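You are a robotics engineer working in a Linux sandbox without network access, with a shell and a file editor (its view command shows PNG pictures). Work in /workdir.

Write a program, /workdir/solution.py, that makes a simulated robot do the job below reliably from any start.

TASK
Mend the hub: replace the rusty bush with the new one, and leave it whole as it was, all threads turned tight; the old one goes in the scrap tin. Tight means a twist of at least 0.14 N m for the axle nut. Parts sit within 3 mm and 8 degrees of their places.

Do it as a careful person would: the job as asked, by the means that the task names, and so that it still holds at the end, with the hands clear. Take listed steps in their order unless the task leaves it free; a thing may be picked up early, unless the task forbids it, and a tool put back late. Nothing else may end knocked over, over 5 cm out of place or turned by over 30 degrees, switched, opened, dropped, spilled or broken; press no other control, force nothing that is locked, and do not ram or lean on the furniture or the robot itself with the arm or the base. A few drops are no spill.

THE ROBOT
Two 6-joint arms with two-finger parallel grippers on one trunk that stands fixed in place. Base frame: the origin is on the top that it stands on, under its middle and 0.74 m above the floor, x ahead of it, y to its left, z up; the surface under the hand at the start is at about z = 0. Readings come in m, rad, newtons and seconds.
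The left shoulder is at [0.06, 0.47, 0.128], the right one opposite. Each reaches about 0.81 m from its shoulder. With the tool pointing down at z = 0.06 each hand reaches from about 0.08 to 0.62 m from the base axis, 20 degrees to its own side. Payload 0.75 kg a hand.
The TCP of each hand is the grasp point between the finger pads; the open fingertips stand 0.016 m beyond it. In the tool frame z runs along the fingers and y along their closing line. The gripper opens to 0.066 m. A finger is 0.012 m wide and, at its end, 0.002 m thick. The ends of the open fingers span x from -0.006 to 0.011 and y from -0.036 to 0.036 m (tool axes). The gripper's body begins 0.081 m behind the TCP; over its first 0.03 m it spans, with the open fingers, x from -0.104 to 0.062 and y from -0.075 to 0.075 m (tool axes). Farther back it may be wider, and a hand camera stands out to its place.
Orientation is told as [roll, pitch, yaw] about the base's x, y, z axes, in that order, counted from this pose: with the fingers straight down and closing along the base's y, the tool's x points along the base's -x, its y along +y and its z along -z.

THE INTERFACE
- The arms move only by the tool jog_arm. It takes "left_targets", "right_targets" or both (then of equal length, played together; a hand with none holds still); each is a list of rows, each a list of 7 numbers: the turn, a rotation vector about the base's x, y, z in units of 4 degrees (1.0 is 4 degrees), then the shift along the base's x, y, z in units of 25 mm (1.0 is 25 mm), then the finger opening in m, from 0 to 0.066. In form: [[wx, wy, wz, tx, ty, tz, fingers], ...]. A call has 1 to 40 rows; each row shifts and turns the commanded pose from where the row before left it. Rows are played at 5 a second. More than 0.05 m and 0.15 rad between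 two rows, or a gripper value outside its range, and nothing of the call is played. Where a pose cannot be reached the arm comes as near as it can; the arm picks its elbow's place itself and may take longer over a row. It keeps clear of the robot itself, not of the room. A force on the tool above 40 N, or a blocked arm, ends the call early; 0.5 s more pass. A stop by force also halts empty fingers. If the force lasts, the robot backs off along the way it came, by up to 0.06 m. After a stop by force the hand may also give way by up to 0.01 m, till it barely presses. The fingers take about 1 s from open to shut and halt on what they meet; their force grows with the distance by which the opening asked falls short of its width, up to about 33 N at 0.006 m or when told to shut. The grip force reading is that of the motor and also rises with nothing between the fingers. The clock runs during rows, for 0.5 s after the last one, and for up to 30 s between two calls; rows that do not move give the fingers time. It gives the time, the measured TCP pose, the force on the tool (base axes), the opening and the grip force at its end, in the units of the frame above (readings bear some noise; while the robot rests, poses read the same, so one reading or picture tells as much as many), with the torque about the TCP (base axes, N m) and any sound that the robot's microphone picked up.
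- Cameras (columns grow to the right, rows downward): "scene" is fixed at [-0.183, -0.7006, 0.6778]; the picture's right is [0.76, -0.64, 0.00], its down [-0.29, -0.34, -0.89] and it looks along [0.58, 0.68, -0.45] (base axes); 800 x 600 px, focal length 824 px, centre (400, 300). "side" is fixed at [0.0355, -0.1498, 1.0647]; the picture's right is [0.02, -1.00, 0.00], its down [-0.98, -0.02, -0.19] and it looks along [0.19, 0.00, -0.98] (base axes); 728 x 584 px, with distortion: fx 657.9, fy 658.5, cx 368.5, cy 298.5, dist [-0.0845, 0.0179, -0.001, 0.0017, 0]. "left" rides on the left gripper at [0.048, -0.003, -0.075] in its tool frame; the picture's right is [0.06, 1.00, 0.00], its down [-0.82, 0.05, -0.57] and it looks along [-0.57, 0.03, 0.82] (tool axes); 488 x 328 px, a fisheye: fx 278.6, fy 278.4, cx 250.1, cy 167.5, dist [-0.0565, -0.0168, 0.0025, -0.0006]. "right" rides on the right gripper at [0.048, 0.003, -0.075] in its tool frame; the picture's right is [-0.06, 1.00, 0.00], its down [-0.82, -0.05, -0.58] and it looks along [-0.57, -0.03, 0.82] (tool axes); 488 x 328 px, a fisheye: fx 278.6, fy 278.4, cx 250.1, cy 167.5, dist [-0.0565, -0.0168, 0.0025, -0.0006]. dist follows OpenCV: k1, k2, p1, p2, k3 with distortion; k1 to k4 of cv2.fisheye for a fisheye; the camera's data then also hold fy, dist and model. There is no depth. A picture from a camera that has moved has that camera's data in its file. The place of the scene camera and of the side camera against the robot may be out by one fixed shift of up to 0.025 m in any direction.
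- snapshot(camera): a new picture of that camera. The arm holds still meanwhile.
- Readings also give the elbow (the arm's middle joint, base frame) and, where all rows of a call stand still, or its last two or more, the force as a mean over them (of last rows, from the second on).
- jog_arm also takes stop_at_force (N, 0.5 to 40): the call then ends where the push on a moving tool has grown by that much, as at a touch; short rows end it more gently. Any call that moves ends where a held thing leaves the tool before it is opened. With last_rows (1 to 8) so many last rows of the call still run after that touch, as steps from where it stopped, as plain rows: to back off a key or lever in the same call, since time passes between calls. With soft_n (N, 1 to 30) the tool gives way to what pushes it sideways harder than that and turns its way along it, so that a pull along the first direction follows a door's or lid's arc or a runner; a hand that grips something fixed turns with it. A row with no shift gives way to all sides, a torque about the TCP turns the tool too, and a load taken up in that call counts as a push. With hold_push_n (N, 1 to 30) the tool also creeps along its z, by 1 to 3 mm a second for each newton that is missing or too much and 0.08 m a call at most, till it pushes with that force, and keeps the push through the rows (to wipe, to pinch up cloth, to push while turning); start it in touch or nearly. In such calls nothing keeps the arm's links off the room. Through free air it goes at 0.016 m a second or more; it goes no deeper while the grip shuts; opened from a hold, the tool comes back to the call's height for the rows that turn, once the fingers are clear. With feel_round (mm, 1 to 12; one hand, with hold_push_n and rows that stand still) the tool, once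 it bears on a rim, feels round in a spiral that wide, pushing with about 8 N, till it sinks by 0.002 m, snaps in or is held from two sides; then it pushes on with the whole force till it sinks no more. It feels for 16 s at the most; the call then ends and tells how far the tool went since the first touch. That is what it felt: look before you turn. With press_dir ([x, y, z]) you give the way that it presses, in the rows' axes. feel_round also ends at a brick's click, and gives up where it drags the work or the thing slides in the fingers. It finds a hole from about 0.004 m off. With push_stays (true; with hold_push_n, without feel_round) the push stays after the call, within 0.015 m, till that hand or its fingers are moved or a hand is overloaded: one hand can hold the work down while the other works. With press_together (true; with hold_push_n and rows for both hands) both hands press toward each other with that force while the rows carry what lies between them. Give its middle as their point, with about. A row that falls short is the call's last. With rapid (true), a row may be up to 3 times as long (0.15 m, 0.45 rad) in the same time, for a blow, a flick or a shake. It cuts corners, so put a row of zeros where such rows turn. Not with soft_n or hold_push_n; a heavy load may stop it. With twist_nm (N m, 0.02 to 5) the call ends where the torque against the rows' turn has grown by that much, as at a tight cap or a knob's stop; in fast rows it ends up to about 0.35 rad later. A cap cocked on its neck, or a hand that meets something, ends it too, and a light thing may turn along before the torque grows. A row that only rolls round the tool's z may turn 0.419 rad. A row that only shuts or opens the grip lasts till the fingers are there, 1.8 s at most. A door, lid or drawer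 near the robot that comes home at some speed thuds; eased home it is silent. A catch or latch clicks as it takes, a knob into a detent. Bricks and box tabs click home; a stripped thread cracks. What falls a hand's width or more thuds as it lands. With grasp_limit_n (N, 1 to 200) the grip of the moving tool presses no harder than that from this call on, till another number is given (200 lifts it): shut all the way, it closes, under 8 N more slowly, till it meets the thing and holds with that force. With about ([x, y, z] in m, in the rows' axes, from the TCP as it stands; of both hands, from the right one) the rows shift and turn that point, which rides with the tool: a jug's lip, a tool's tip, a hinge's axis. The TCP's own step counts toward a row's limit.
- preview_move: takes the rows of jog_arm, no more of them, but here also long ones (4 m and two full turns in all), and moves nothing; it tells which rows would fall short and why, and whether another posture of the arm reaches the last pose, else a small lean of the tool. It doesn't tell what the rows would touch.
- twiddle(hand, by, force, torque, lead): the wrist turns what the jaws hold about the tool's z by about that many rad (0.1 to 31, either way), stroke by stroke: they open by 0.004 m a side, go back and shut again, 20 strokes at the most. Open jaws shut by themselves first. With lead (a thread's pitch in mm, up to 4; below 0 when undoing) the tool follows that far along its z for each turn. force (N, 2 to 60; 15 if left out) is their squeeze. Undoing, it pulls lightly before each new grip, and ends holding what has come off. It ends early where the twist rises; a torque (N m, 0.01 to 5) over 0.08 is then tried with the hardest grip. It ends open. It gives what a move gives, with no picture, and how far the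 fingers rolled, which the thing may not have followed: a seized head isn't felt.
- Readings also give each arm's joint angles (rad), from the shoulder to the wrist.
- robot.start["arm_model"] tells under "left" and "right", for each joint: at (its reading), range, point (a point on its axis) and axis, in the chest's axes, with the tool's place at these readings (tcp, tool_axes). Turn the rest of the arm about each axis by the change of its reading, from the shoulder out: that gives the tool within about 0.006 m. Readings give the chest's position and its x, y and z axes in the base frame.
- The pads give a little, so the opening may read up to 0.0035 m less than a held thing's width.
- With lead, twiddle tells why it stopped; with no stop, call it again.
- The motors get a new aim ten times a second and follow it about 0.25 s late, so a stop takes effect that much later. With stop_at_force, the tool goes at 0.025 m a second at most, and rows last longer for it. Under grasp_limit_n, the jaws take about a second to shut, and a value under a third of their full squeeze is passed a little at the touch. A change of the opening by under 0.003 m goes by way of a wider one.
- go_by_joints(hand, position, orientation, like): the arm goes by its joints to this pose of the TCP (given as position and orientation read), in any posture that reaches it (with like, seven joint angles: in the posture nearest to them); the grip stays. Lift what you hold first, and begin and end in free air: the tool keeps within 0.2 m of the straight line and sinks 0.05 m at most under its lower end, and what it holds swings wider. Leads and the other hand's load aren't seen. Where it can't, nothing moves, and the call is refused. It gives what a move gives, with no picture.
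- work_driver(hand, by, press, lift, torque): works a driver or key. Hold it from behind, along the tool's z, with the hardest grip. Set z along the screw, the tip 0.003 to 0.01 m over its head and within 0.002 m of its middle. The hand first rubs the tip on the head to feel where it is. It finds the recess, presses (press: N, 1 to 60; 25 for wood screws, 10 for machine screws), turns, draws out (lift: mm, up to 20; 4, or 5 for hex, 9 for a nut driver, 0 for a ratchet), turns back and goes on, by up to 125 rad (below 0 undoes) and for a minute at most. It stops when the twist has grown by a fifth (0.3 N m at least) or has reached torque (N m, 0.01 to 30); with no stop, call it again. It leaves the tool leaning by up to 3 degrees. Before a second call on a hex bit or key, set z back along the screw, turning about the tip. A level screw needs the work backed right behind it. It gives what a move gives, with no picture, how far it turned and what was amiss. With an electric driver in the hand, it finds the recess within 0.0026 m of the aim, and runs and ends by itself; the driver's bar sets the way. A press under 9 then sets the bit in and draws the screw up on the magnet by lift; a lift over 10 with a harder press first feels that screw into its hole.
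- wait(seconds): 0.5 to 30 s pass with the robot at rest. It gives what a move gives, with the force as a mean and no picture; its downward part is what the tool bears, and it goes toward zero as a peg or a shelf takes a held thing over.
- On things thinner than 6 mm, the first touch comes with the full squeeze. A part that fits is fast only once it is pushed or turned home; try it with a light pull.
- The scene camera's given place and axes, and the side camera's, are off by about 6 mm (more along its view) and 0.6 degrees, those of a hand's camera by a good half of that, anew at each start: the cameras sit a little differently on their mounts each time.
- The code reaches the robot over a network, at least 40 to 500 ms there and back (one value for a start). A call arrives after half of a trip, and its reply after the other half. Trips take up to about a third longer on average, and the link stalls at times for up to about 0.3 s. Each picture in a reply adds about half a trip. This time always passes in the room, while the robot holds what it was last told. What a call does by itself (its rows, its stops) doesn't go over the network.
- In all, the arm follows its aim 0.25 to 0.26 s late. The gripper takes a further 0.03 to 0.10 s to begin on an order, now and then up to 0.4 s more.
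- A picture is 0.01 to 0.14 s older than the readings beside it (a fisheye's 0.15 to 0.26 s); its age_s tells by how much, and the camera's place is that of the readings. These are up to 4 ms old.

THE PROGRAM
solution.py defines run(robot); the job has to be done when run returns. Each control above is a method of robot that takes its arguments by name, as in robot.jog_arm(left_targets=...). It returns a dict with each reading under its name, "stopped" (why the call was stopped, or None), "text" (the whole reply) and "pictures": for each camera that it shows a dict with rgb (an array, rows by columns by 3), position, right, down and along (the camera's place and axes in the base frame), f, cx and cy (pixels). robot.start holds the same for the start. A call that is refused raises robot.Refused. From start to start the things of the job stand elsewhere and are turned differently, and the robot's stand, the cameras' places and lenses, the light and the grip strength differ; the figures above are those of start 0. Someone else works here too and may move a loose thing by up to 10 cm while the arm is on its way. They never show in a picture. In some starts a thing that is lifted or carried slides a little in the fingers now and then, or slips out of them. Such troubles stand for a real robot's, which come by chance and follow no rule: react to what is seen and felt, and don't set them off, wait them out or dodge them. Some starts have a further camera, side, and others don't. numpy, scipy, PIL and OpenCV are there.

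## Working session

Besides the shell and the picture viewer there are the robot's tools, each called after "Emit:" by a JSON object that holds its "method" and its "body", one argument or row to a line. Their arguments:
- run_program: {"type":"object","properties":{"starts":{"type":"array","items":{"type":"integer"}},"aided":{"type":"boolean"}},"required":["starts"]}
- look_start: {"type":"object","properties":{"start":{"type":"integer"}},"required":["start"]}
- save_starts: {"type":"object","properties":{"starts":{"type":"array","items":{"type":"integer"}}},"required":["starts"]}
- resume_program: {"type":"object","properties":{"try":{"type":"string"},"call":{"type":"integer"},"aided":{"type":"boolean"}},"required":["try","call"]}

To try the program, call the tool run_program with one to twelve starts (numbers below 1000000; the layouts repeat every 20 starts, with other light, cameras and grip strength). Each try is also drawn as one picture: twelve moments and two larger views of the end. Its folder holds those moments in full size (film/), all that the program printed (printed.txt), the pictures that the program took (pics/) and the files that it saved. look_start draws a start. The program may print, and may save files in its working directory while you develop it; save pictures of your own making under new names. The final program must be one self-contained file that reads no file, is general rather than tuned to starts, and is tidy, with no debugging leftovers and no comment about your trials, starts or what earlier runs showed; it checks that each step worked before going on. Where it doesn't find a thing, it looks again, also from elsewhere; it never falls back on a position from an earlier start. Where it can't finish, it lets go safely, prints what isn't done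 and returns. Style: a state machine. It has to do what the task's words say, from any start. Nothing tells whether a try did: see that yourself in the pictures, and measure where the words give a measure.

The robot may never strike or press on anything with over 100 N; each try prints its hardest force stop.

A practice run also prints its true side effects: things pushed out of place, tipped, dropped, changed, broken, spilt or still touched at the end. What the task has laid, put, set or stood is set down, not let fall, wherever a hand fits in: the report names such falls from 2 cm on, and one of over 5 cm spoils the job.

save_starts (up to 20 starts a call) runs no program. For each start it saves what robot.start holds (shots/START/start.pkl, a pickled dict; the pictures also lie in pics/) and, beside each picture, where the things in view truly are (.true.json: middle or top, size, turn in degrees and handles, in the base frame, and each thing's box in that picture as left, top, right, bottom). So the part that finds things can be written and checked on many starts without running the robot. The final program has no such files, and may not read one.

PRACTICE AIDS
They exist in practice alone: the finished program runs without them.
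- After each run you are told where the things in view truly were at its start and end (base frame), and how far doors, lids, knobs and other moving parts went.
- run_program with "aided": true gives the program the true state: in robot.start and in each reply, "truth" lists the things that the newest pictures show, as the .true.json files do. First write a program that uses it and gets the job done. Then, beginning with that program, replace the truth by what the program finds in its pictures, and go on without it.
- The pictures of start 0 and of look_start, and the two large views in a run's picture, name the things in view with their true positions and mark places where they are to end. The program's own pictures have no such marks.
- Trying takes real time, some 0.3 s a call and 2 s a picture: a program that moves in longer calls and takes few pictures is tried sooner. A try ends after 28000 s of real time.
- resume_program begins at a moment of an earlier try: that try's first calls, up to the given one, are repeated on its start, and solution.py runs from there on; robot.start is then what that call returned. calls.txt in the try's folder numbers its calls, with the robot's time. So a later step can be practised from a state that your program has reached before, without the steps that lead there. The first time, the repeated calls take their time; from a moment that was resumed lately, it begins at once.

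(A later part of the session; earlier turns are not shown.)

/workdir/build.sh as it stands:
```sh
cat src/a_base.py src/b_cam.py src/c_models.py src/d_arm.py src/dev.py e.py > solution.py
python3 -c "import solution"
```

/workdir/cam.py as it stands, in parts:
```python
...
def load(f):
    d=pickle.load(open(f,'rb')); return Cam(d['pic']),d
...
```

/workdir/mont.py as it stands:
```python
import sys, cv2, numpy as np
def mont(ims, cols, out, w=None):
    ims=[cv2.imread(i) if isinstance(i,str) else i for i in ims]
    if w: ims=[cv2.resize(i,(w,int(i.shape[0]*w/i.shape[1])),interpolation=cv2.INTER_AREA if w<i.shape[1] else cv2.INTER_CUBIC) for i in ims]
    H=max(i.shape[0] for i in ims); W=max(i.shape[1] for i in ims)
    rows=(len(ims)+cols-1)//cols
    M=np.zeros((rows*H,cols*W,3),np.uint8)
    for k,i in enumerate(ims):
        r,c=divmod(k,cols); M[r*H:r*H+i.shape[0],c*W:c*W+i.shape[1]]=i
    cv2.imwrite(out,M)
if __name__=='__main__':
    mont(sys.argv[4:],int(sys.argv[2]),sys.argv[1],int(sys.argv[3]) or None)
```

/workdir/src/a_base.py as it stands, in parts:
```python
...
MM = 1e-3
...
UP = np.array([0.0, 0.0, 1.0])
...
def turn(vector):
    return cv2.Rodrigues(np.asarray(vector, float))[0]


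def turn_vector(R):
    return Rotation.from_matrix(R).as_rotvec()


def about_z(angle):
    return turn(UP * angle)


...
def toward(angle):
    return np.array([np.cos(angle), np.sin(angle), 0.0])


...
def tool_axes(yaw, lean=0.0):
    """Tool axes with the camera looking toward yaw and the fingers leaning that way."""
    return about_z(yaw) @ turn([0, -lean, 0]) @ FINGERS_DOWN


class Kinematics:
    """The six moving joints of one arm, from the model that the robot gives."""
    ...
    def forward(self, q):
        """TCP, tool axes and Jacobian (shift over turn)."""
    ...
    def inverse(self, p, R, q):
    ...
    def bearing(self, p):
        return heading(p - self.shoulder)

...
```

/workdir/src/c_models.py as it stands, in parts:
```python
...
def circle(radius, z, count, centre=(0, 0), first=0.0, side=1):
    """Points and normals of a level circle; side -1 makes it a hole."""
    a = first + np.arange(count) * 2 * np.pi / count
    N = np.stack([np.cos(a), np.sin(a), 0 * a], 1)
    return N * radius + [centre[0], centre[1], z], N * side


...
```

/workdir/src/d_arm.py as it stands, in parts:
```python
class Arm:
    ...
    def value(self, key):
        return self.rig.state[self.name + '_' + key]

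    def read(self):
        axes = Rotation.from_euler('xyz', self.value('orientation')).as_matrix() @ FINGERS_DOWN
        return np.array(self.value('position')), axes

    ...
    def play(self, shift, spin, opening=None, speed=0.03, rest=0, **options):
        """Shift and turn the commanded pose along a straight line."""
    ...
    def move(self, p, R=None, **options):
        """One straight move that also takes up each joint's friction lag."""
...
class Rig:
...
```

```bash
cd /workdir; python3 -c "import matplotlib; print(matplotlib.__version__)"; cat > plot.py <<'E'
import cv2, numpy as np
def panel(series,title,W=900,H=230,marks=None):
    im=np.full((H,W,3),255,np.uint8); allv=np.concatenate([np.asarray(s,float) for s in series]); lo,hi=allv.min(),allv.max()+1e-9
    cols=[(200,0,0),(0,0,220),(0,150,0),(150,0,150),(0,150,150)]
    step=10**np.floor(np.log10((hi-lo)/2)); step*=2 if (hi-lo)/step>10 else 1
    for v in np.arange(np.ceil(lo/step),hi/step)*step:
        y=int(H-10-(v-lo)/(hi-lo)*(H-20)); cv2.line(im,(40,y),(W,y),(220,220,220),1); cv2.putText(im,f'{v:.3g}',(0,y+4),0,0.4,(0,0,0),1)
    for s,c in zip(series,cols):
        pts=np.array([(40+i*(W-50)/max(1,len(s)-1),H-10-(v-lo)/(hi-lo)*(H-20)) for i,v in enumerate(s)]).astype(np.int32)
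        cv2.polylines(im,[pts],False,c,1,cv2.LINE_AA)
        for p in pts: cv2.circle(im,tuple(int(a) for a in p),2,c,-1)
    cv2.putText(im,title,(45,14),0,0.5,(0,0,0),1); return im
E
python3 -c "
import pickle, numpy as np, cv2
from plot import panel
from mont import mont
L=[pickle.load(open(f'runs/005_start{i}/log.pkl','rb')) for i in (13,14)]
ims=[]
for j in range(6):
    for l in L:
        q=np.array([e['q'][j] for e in l]); qc=np.array([e['qc'][j] for e in l]); tau=np.array([e['tau'][j] for e in l])
        k=np.polyfit(qc-q,tau,1); print(j,k,np.std(np.polyval(k,qc-q)-tau)/abs(k[0])*1000)
        ims.append(panel([(qc-qc[0])*1e3,(q-qc[0])*1e3,(qc-q)*1e3],f'joint {j} cmd blue, q red, lag green'))
mont(ims,2,'v/a.png')
"
```

```text
0 [-7.37561147  0.03651397] 36.2149748609966
0 [-32.40738223   0.22075145] 7.724495223694974
1 [0.2501698  0.33442589] 5314.816915211716
1 [-1.70048351e+01  5.65195814e-03] 70.29603407619875
2 [-38.48046597  -0.52641011] 65.5654139288769
2 [-31.01510558  -0.61535767] 73.18748842814583
3 [-24.3843476   -0.17842815] 4.046682881778251
3 [-22.88310997  -0.38842703] 5.450389132790405
4 [-37.81096272  -0.09051935] 53.96689384394868
4 [-55.69040257  -0.77637534] 33.694289315747724
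5 [-0.89935744  0.00098348] 27.05831325668592
5 [-2.40667153  0.01038812] 11.783601445685697Traceback (most recent call last):
  File "<string>", line 1, in <module>
    import matplotlib; print(matplotlib.__version__)
    ^^^^^^^^^^^^^^^^^
ModuleNotFoundError: No module named 'matplotlib'
```

View /workdir/v/a.png

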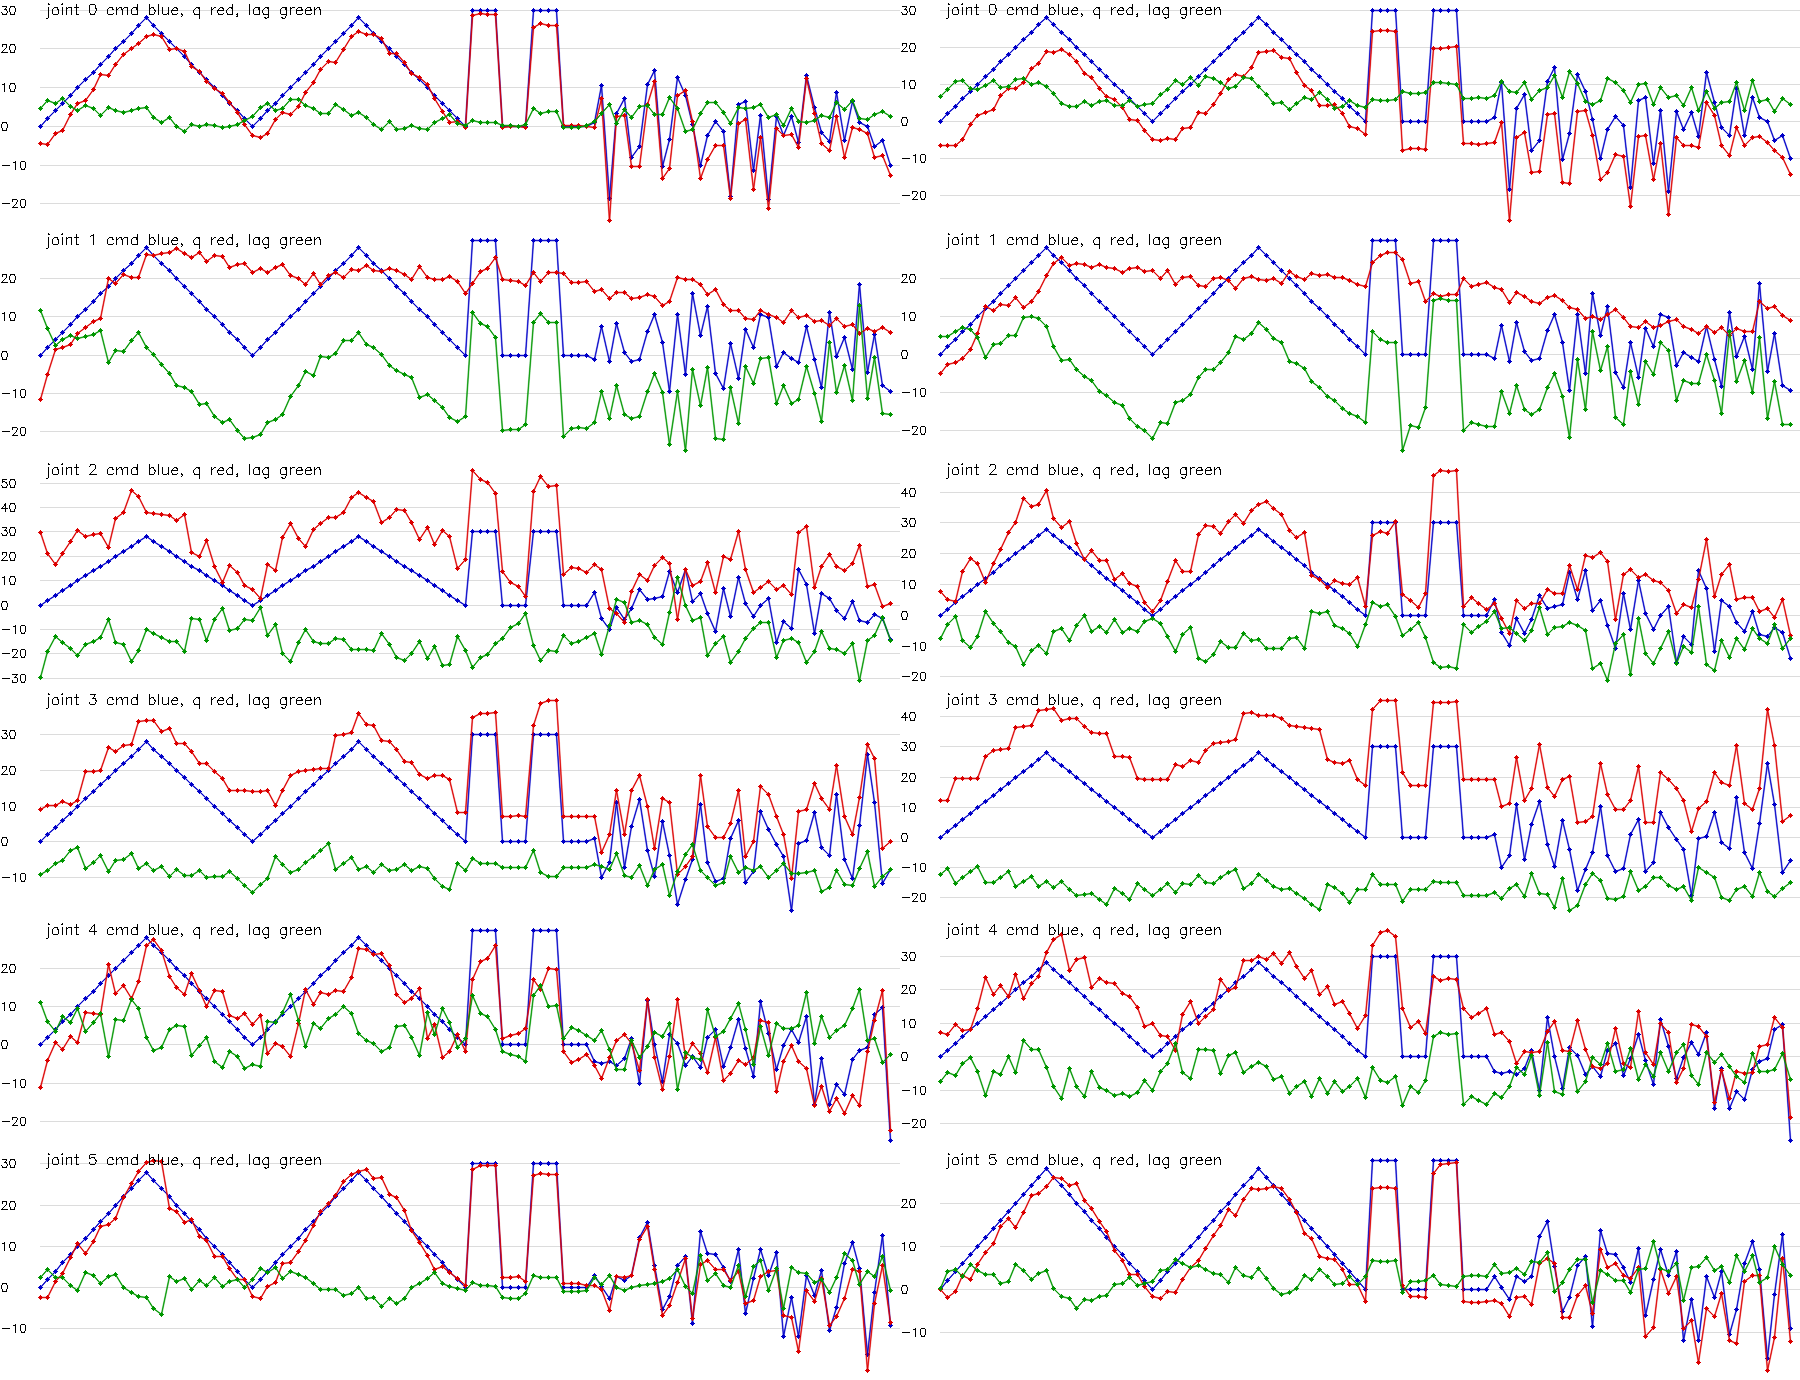

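```bash
cd /workdir; python3 -c "
import pickle, numpy as np, cv2
from plot import panel
from mont import mont
np.set_printoptions(precision=4,suppress=True,linewidth=200)
L=[pickle.load(open(f'runs/005_start{i}/log.pkl','rb')) for i in (13,14)]
ims=[]
for j in range(6):
    for l in L:
        q=np.array([np.array(e['raw'])[[0,1,3,4,5,6]][j] for e in l]); qi=np.array([e['q'][j] for e in l]); qc=np.array([e['qc'][j] for e in l]); tau=np.array([e['tau'][j] for e in l])
        k=np.polyfit(tau,qc-q,1); print(j,qc[0],k,np.std(np.polyval(k,tau)-(qc-q))*1000, np.mean(qi-q)*1e3,np.std(qi-q)*1e3)
        ims.append(panel([(qc-qc[0])*1e3,(q-qc[0])*1e3,(qc-q)*1e3,np.polyval(k,tau)*1e3],f'joint {j} cmd blue, raw q red, lag green, torque purple'))
mont(ims,2,'v/a.png')
print([e['raw'][0] for e in L[0][:30]])
"
```

```text
0 0.8541621443979824 [-0.001   0.0032] 2.3053558020623175 0.44618442808457653 0.6324052215025375
0 0.8541098119251604 [-0.0037  0.0077] 2.505955801962439 0.3863000040505865 0.6894037928275705
1 0.62732298859911 [-0.     -0.0074] 9.587295149849442 -0.32460152749610927 1.1521767778805776
1 0.6282394180649363 [-0.0011 -0.0046] 9.779330770081042 0.8034677178076158 1.0308041367940741
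2 0.7282429566520094 [-0.0002 -0.0145] 6.327064629768877 -0.420212345093975 1.922159262168176
2 0.7272746308747586 [-0.0002 -0.0092] 5.428338667080077 -2.015593738679433 1.8744300087119514
3 9.117426804195649e-05 [-0.0138 -0.0075] 2.4015086634646226 0.16719321076966434 0.780884263775474
3 -0.00014096487201091108 [-0.0111 -0.0167] 2.7559781319311685 -0.03990034877043491 0.7839130915650401
4 1.7867523744664757 [-0.0003  0.0038] 5.1992665509061675 0.658797350319452 1.464309015539176
4 1.786736303881033 [-0.0004 -0.004 ] 5.320647360874779 1.1300336683075978 1.3368313653246118
5 -0.0007339848862871791 [-0.0122  0.0017] 2.7425851786838713 0.5875689733935376 0.8766633717871104
5 -0.0008632358163568167 [-0.0227  0.0031] 2.720382758991676 -0.05333317782327896 0.9066590431638736
[0.848, 0.848, 0.852, 0.853, 0.857, 0.86, 0.86, 0.864, 0.867, 0.867, 0.869, 0.873, 0.874, 0.874, 0.876, 0.878, 0.878, 0.874, 0.873, 0.873, 0.869, 0.867, 0.866, 0.864, 0.862, 0.86, 0.857, 0.853, 0.852, 0.85]
```

View /workdir/v/a.png

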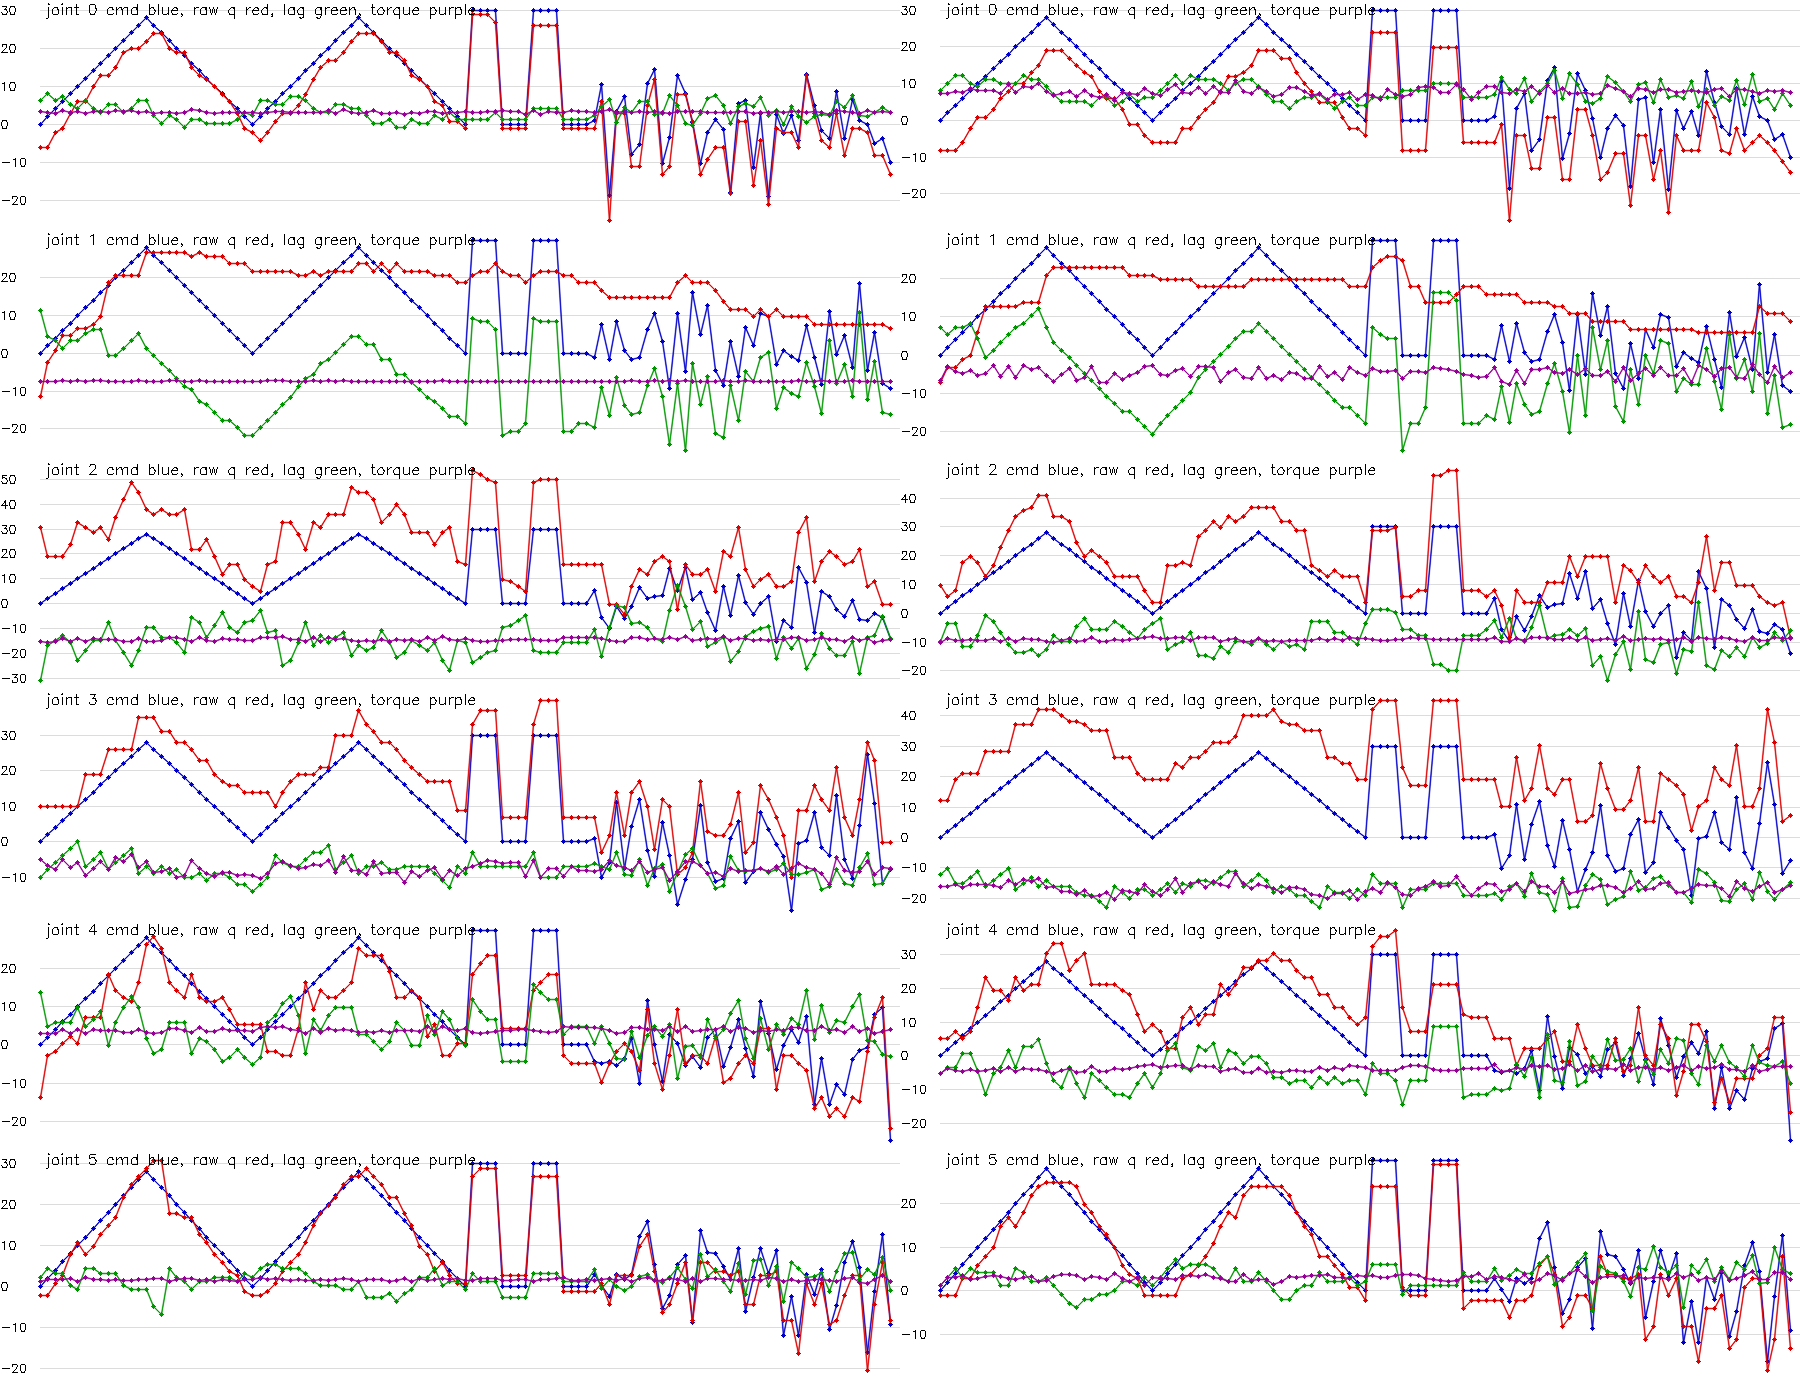

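```bash
cd /workdir; python3 -c "
import pickle, numpy as np, cv2, sys
from plot import panel
from mont import mont
exec(open('src/a_base.py').read())
np.set_printoptions(precision=4,suppress=True,linewidth=200)
L=[pickle.load(open(f'runs/005_start{i}/log.pkl','rb')) for i in (13,14)]
K=Kinematics(pickle.load(open('shots/13/start.pkl','rb')),'left')
ims=[]
for j in (1,2,4):
    for l in L:
        tau=np.array([e['tau'][j] for e in l]); ims.append(panel([tau],f'tau {j}'))
for j in range(3):
    for l in L:
        az=K.bearing(K.forward(l[0]['qc'])[0])
        p=np.array([about_z(-az)@K.forward(e['q'])[0] for e in l])*1e3; pc=np.array([about_z(-az)@K.forward(e['qc'])[0] for e in l])*1e3
        ims.append(panel([pc[:,j]-pc[0,j],p[:,j]-pc[0,j],pc[:,j]-p[:,j]],'uvz'[j]))
mont(ims,2,'v/a.png')
"
```

```text
(no output)
```

View /workdir/v/a.png

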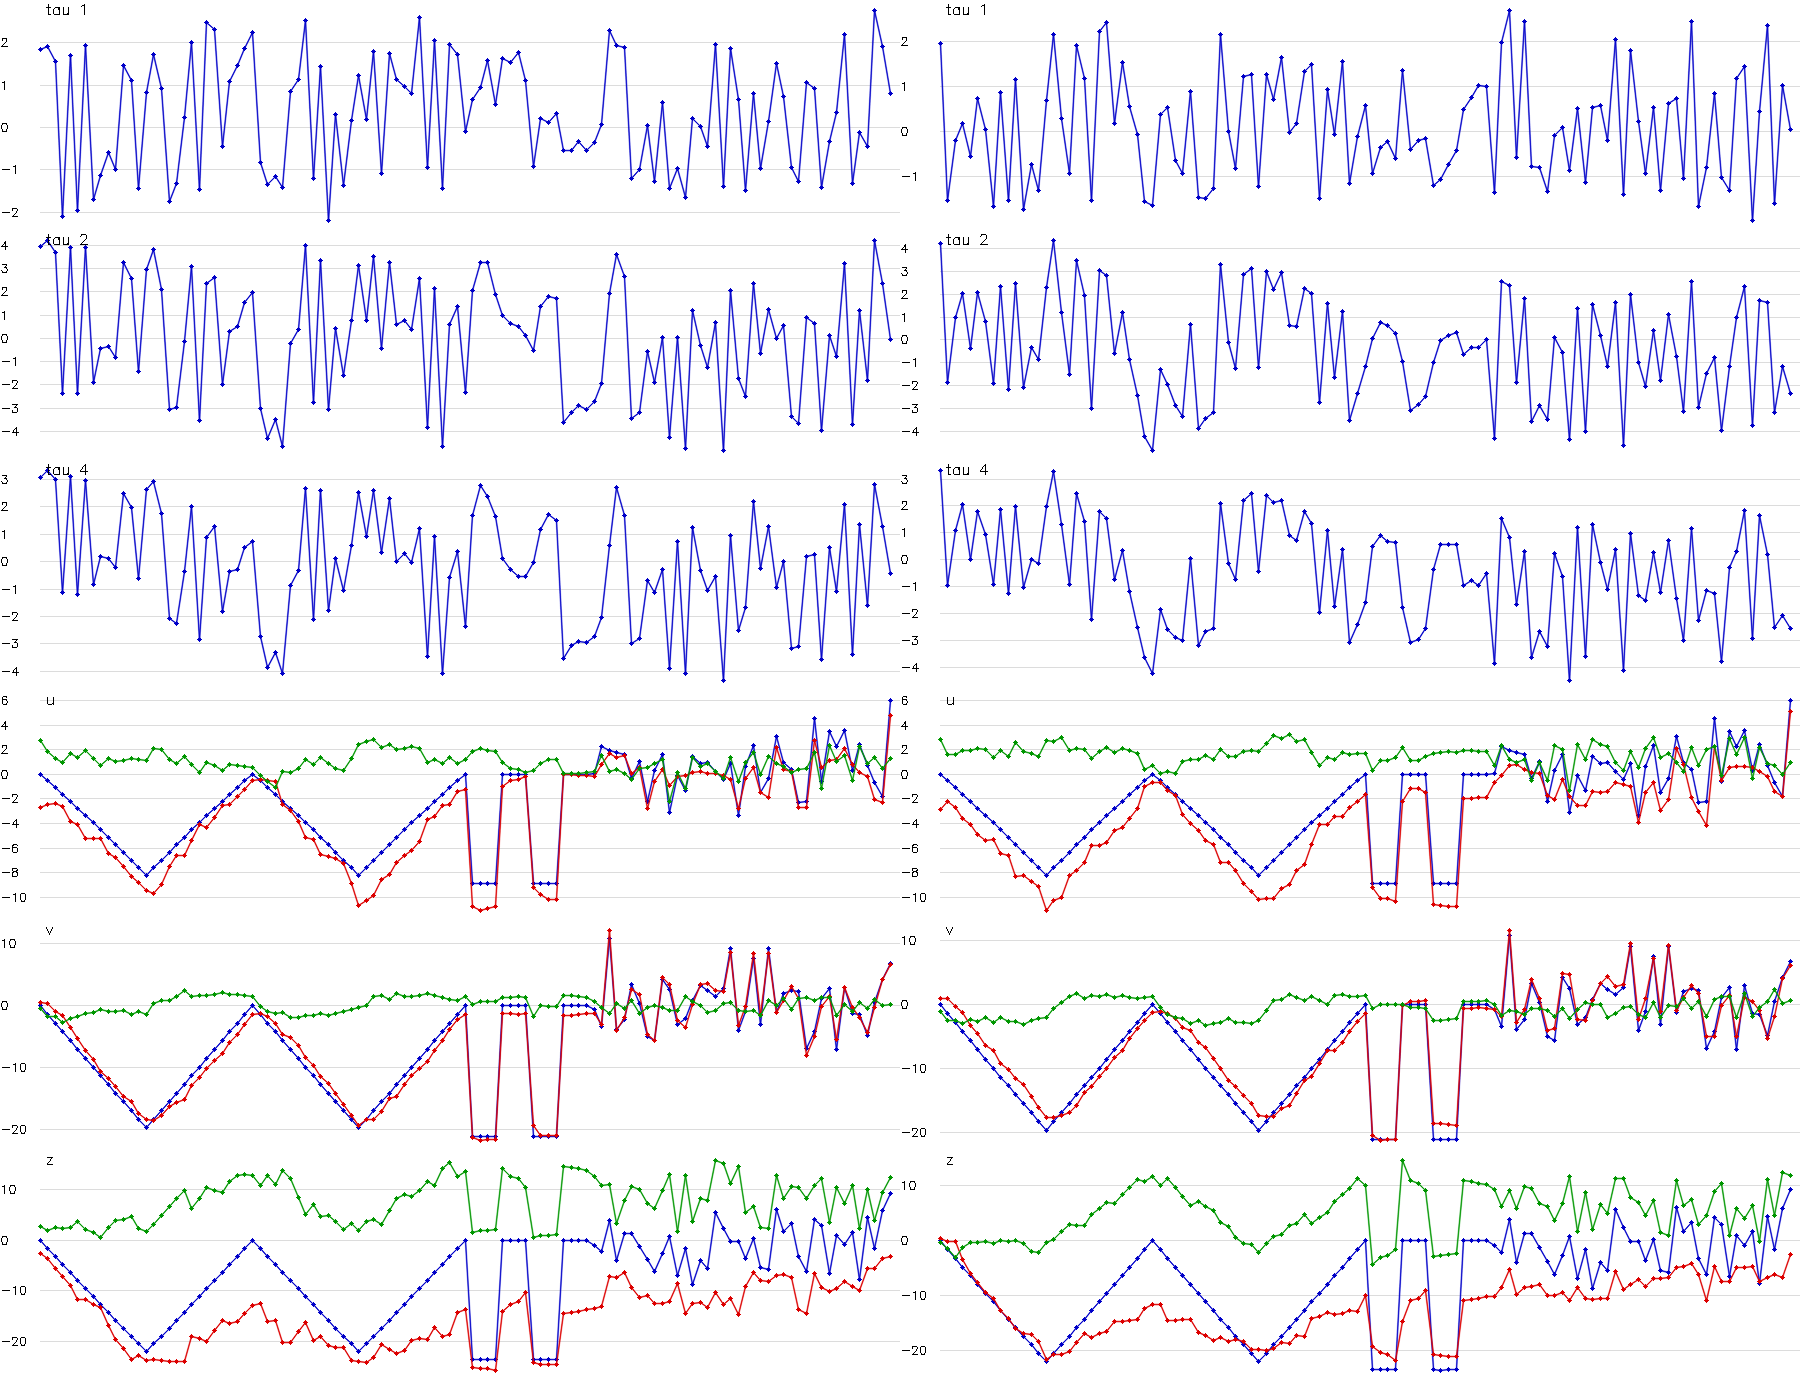

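```bash
cd /workdir; cat > e.py <<'E'


def run(robot):
    rig = Rig(robot); L, Rr = rig.left, rig.right
    Rr.move(np.array([0.28, -0.40, 0.28]), tool_axes(0.3))
    log = []
    cp, cR = L.read()
    def go(p, R, tag, w=None, **k):
        nonlocal cp, cR
        L.play(p - cp, w if w is not None else np.zeros(3) if R is cR else turn_vector(R @ cR.T), **k); cp, cR = p, R
        rec(tag)
    def rec(tag):
        q = L.q; qc = L.kin.inverse(cp, cR, q)
        log.append(dict(tag=tag, t=rig.state['time'], q=q, qc=qc, p=L.read()[0], cp=cp, F=L.value('contact_force'), raw=L.value('joint angles'), stopped=rig.state['stopped']))
    p0 = np.array([0.40, 0.06, 0.17]); az = L.kin.bearing(p0)
    go(p0, tool_axes(az), 'start')
    for ax, st in ((toward(az), 0.5), (toward(az + np.pi / 2), 0.5), (-UP, 1.5)):
        for s in (1, -1):
            for i in range(14):
                go(cp + ax * s * st * MM, cR, 'small')
    for rep in range(3):
        go(p0 + UP * 0.02, cR, 'up'); go(p0, cR, 'down', speed=0.003)
    for w in (-2.0, 1, 1, 1, 1, -4, 4, -4, 2):
        go(cp, about_z(w) @ cR, 'roll', w=UP * w)
    for i in range(16):
        w = turn_vector(about_z(0)) + toward(az) * 0.001
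        go(cp, turn(w) @ cR, 'tilt', w=w)
    pickle.dump(log, open('log.pkl', 'wb'))
E
sh build.sh
```

```text
(no output)
```

Emit:
{"method": "run_program", "body": {
  "starts": [14]
}}

```text
start 14: the program ran to its end; ended at 140 s after 117 calls; force stops 0; side effects: none; picture: runs/006_start14/film.png
truly, at the start (base frame, m): rear wheel hub middle [0.316, -0.073, 0.083], turned -99.0 degrees; bush middle [0.254, 0.079, 0.024], turned -39.0 degrees; gold sprocket middle [0.316, -0.073, 0.105], turned -99.0 degrees; axle spacer middle [0.316, -0.073, 0.132], turned -99.0 degrees; axle nut middle [0.316, -0.073, 0.144], turned -99.0 degrees; tin top [0.37, 0.212, 0.016], turned -91.0 degrees; grey job board middle [0.337, 0.028, 0.01], turned -91.0 degrees; scrap tin middle [0.37, 0.212, 0.027], turned -91.0 degrees; rear hub leaflet middle [0.594, 0.014, 0.133], turned -90.0 degrees
truly, at the end (base frame, m): rear wheel hub middle [0.316, -0.073, 0.083], turned -99.0 degrees; bush middle [0.254, 0.079, 0.024], turned -39.0 degrees; gold sprocket middle [0.316, -0.073, 0.105], turned -99.0 degrees; axle spacer middle [0.316, -0.073, 0.132], turned -99.0 degrees; axle nut middle [0.316, -0.073, 0.144], turned -99.0 degrees; tin top [0.37, 0.212, 0.016], turned -91.0 degrees; grey job board middle [0.337, 0.028, 0.01], turned -91.0 degrees; scrap tin middle [0.37, 0.212, 0.027], turned -91.0 degrees; rear hub leaflet middle [0.594, 0.014, 0.133], turned -90.0 degrees; brake pad carton middle [0.285, -0.48, 0.011], turned -90.0 degrees; spark plug carton middle [0.215, -0.48, 0.012], turned -90.0 degrees; fork seal carton middle [0.368, -0.48, 0.01], turned -90.0 degrees; green flat box left back ear middle [0.264, -0.589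, 0.002], turned to 0.0 degrees (shut 90.0, open 0.0); green flat box left lid wing middle [0.368, -0.599, 0.002], turned to 0.0 degrees (shut 90.0, open 0.0); green flat box left side middle [0.159, -0.589, 0.002], turned to 0.0 degrees (shut 90.0, open 0.0); orange t-shirt middle [0.458, 0.448, 0.044], its own corners (two of the hem, then the upper outer ends) [[0.552, 0.456, 0.003], [0.448, 0.429, 0.002], [0.539, 0.576, 0.012], [0.527, 0.388, 0.001]], the middle of its top edge [0.348, 0.479, 0.005], 12% lying open
truly, parts that move: green flat box left back ear turns from 90 (shut) to 0 (open) degrees: 0 at the start, 0 to 0 on the way, 0 at the end; green flat box left lid wing turns from 90 (shut) to 0 (open) degrees: 0 at the start, 0 to 0 on the way, 0 at the end; green flat box left side turns from 90 (shut) to 0 (open) degrees: 0 at the start, 0 to 0 on the way, 0 at the end; green flat box left front ear turns from 90 (shut) to 0 (open) degrees: -0 at the start, -0 to -0 on the way, -0 at the end
```

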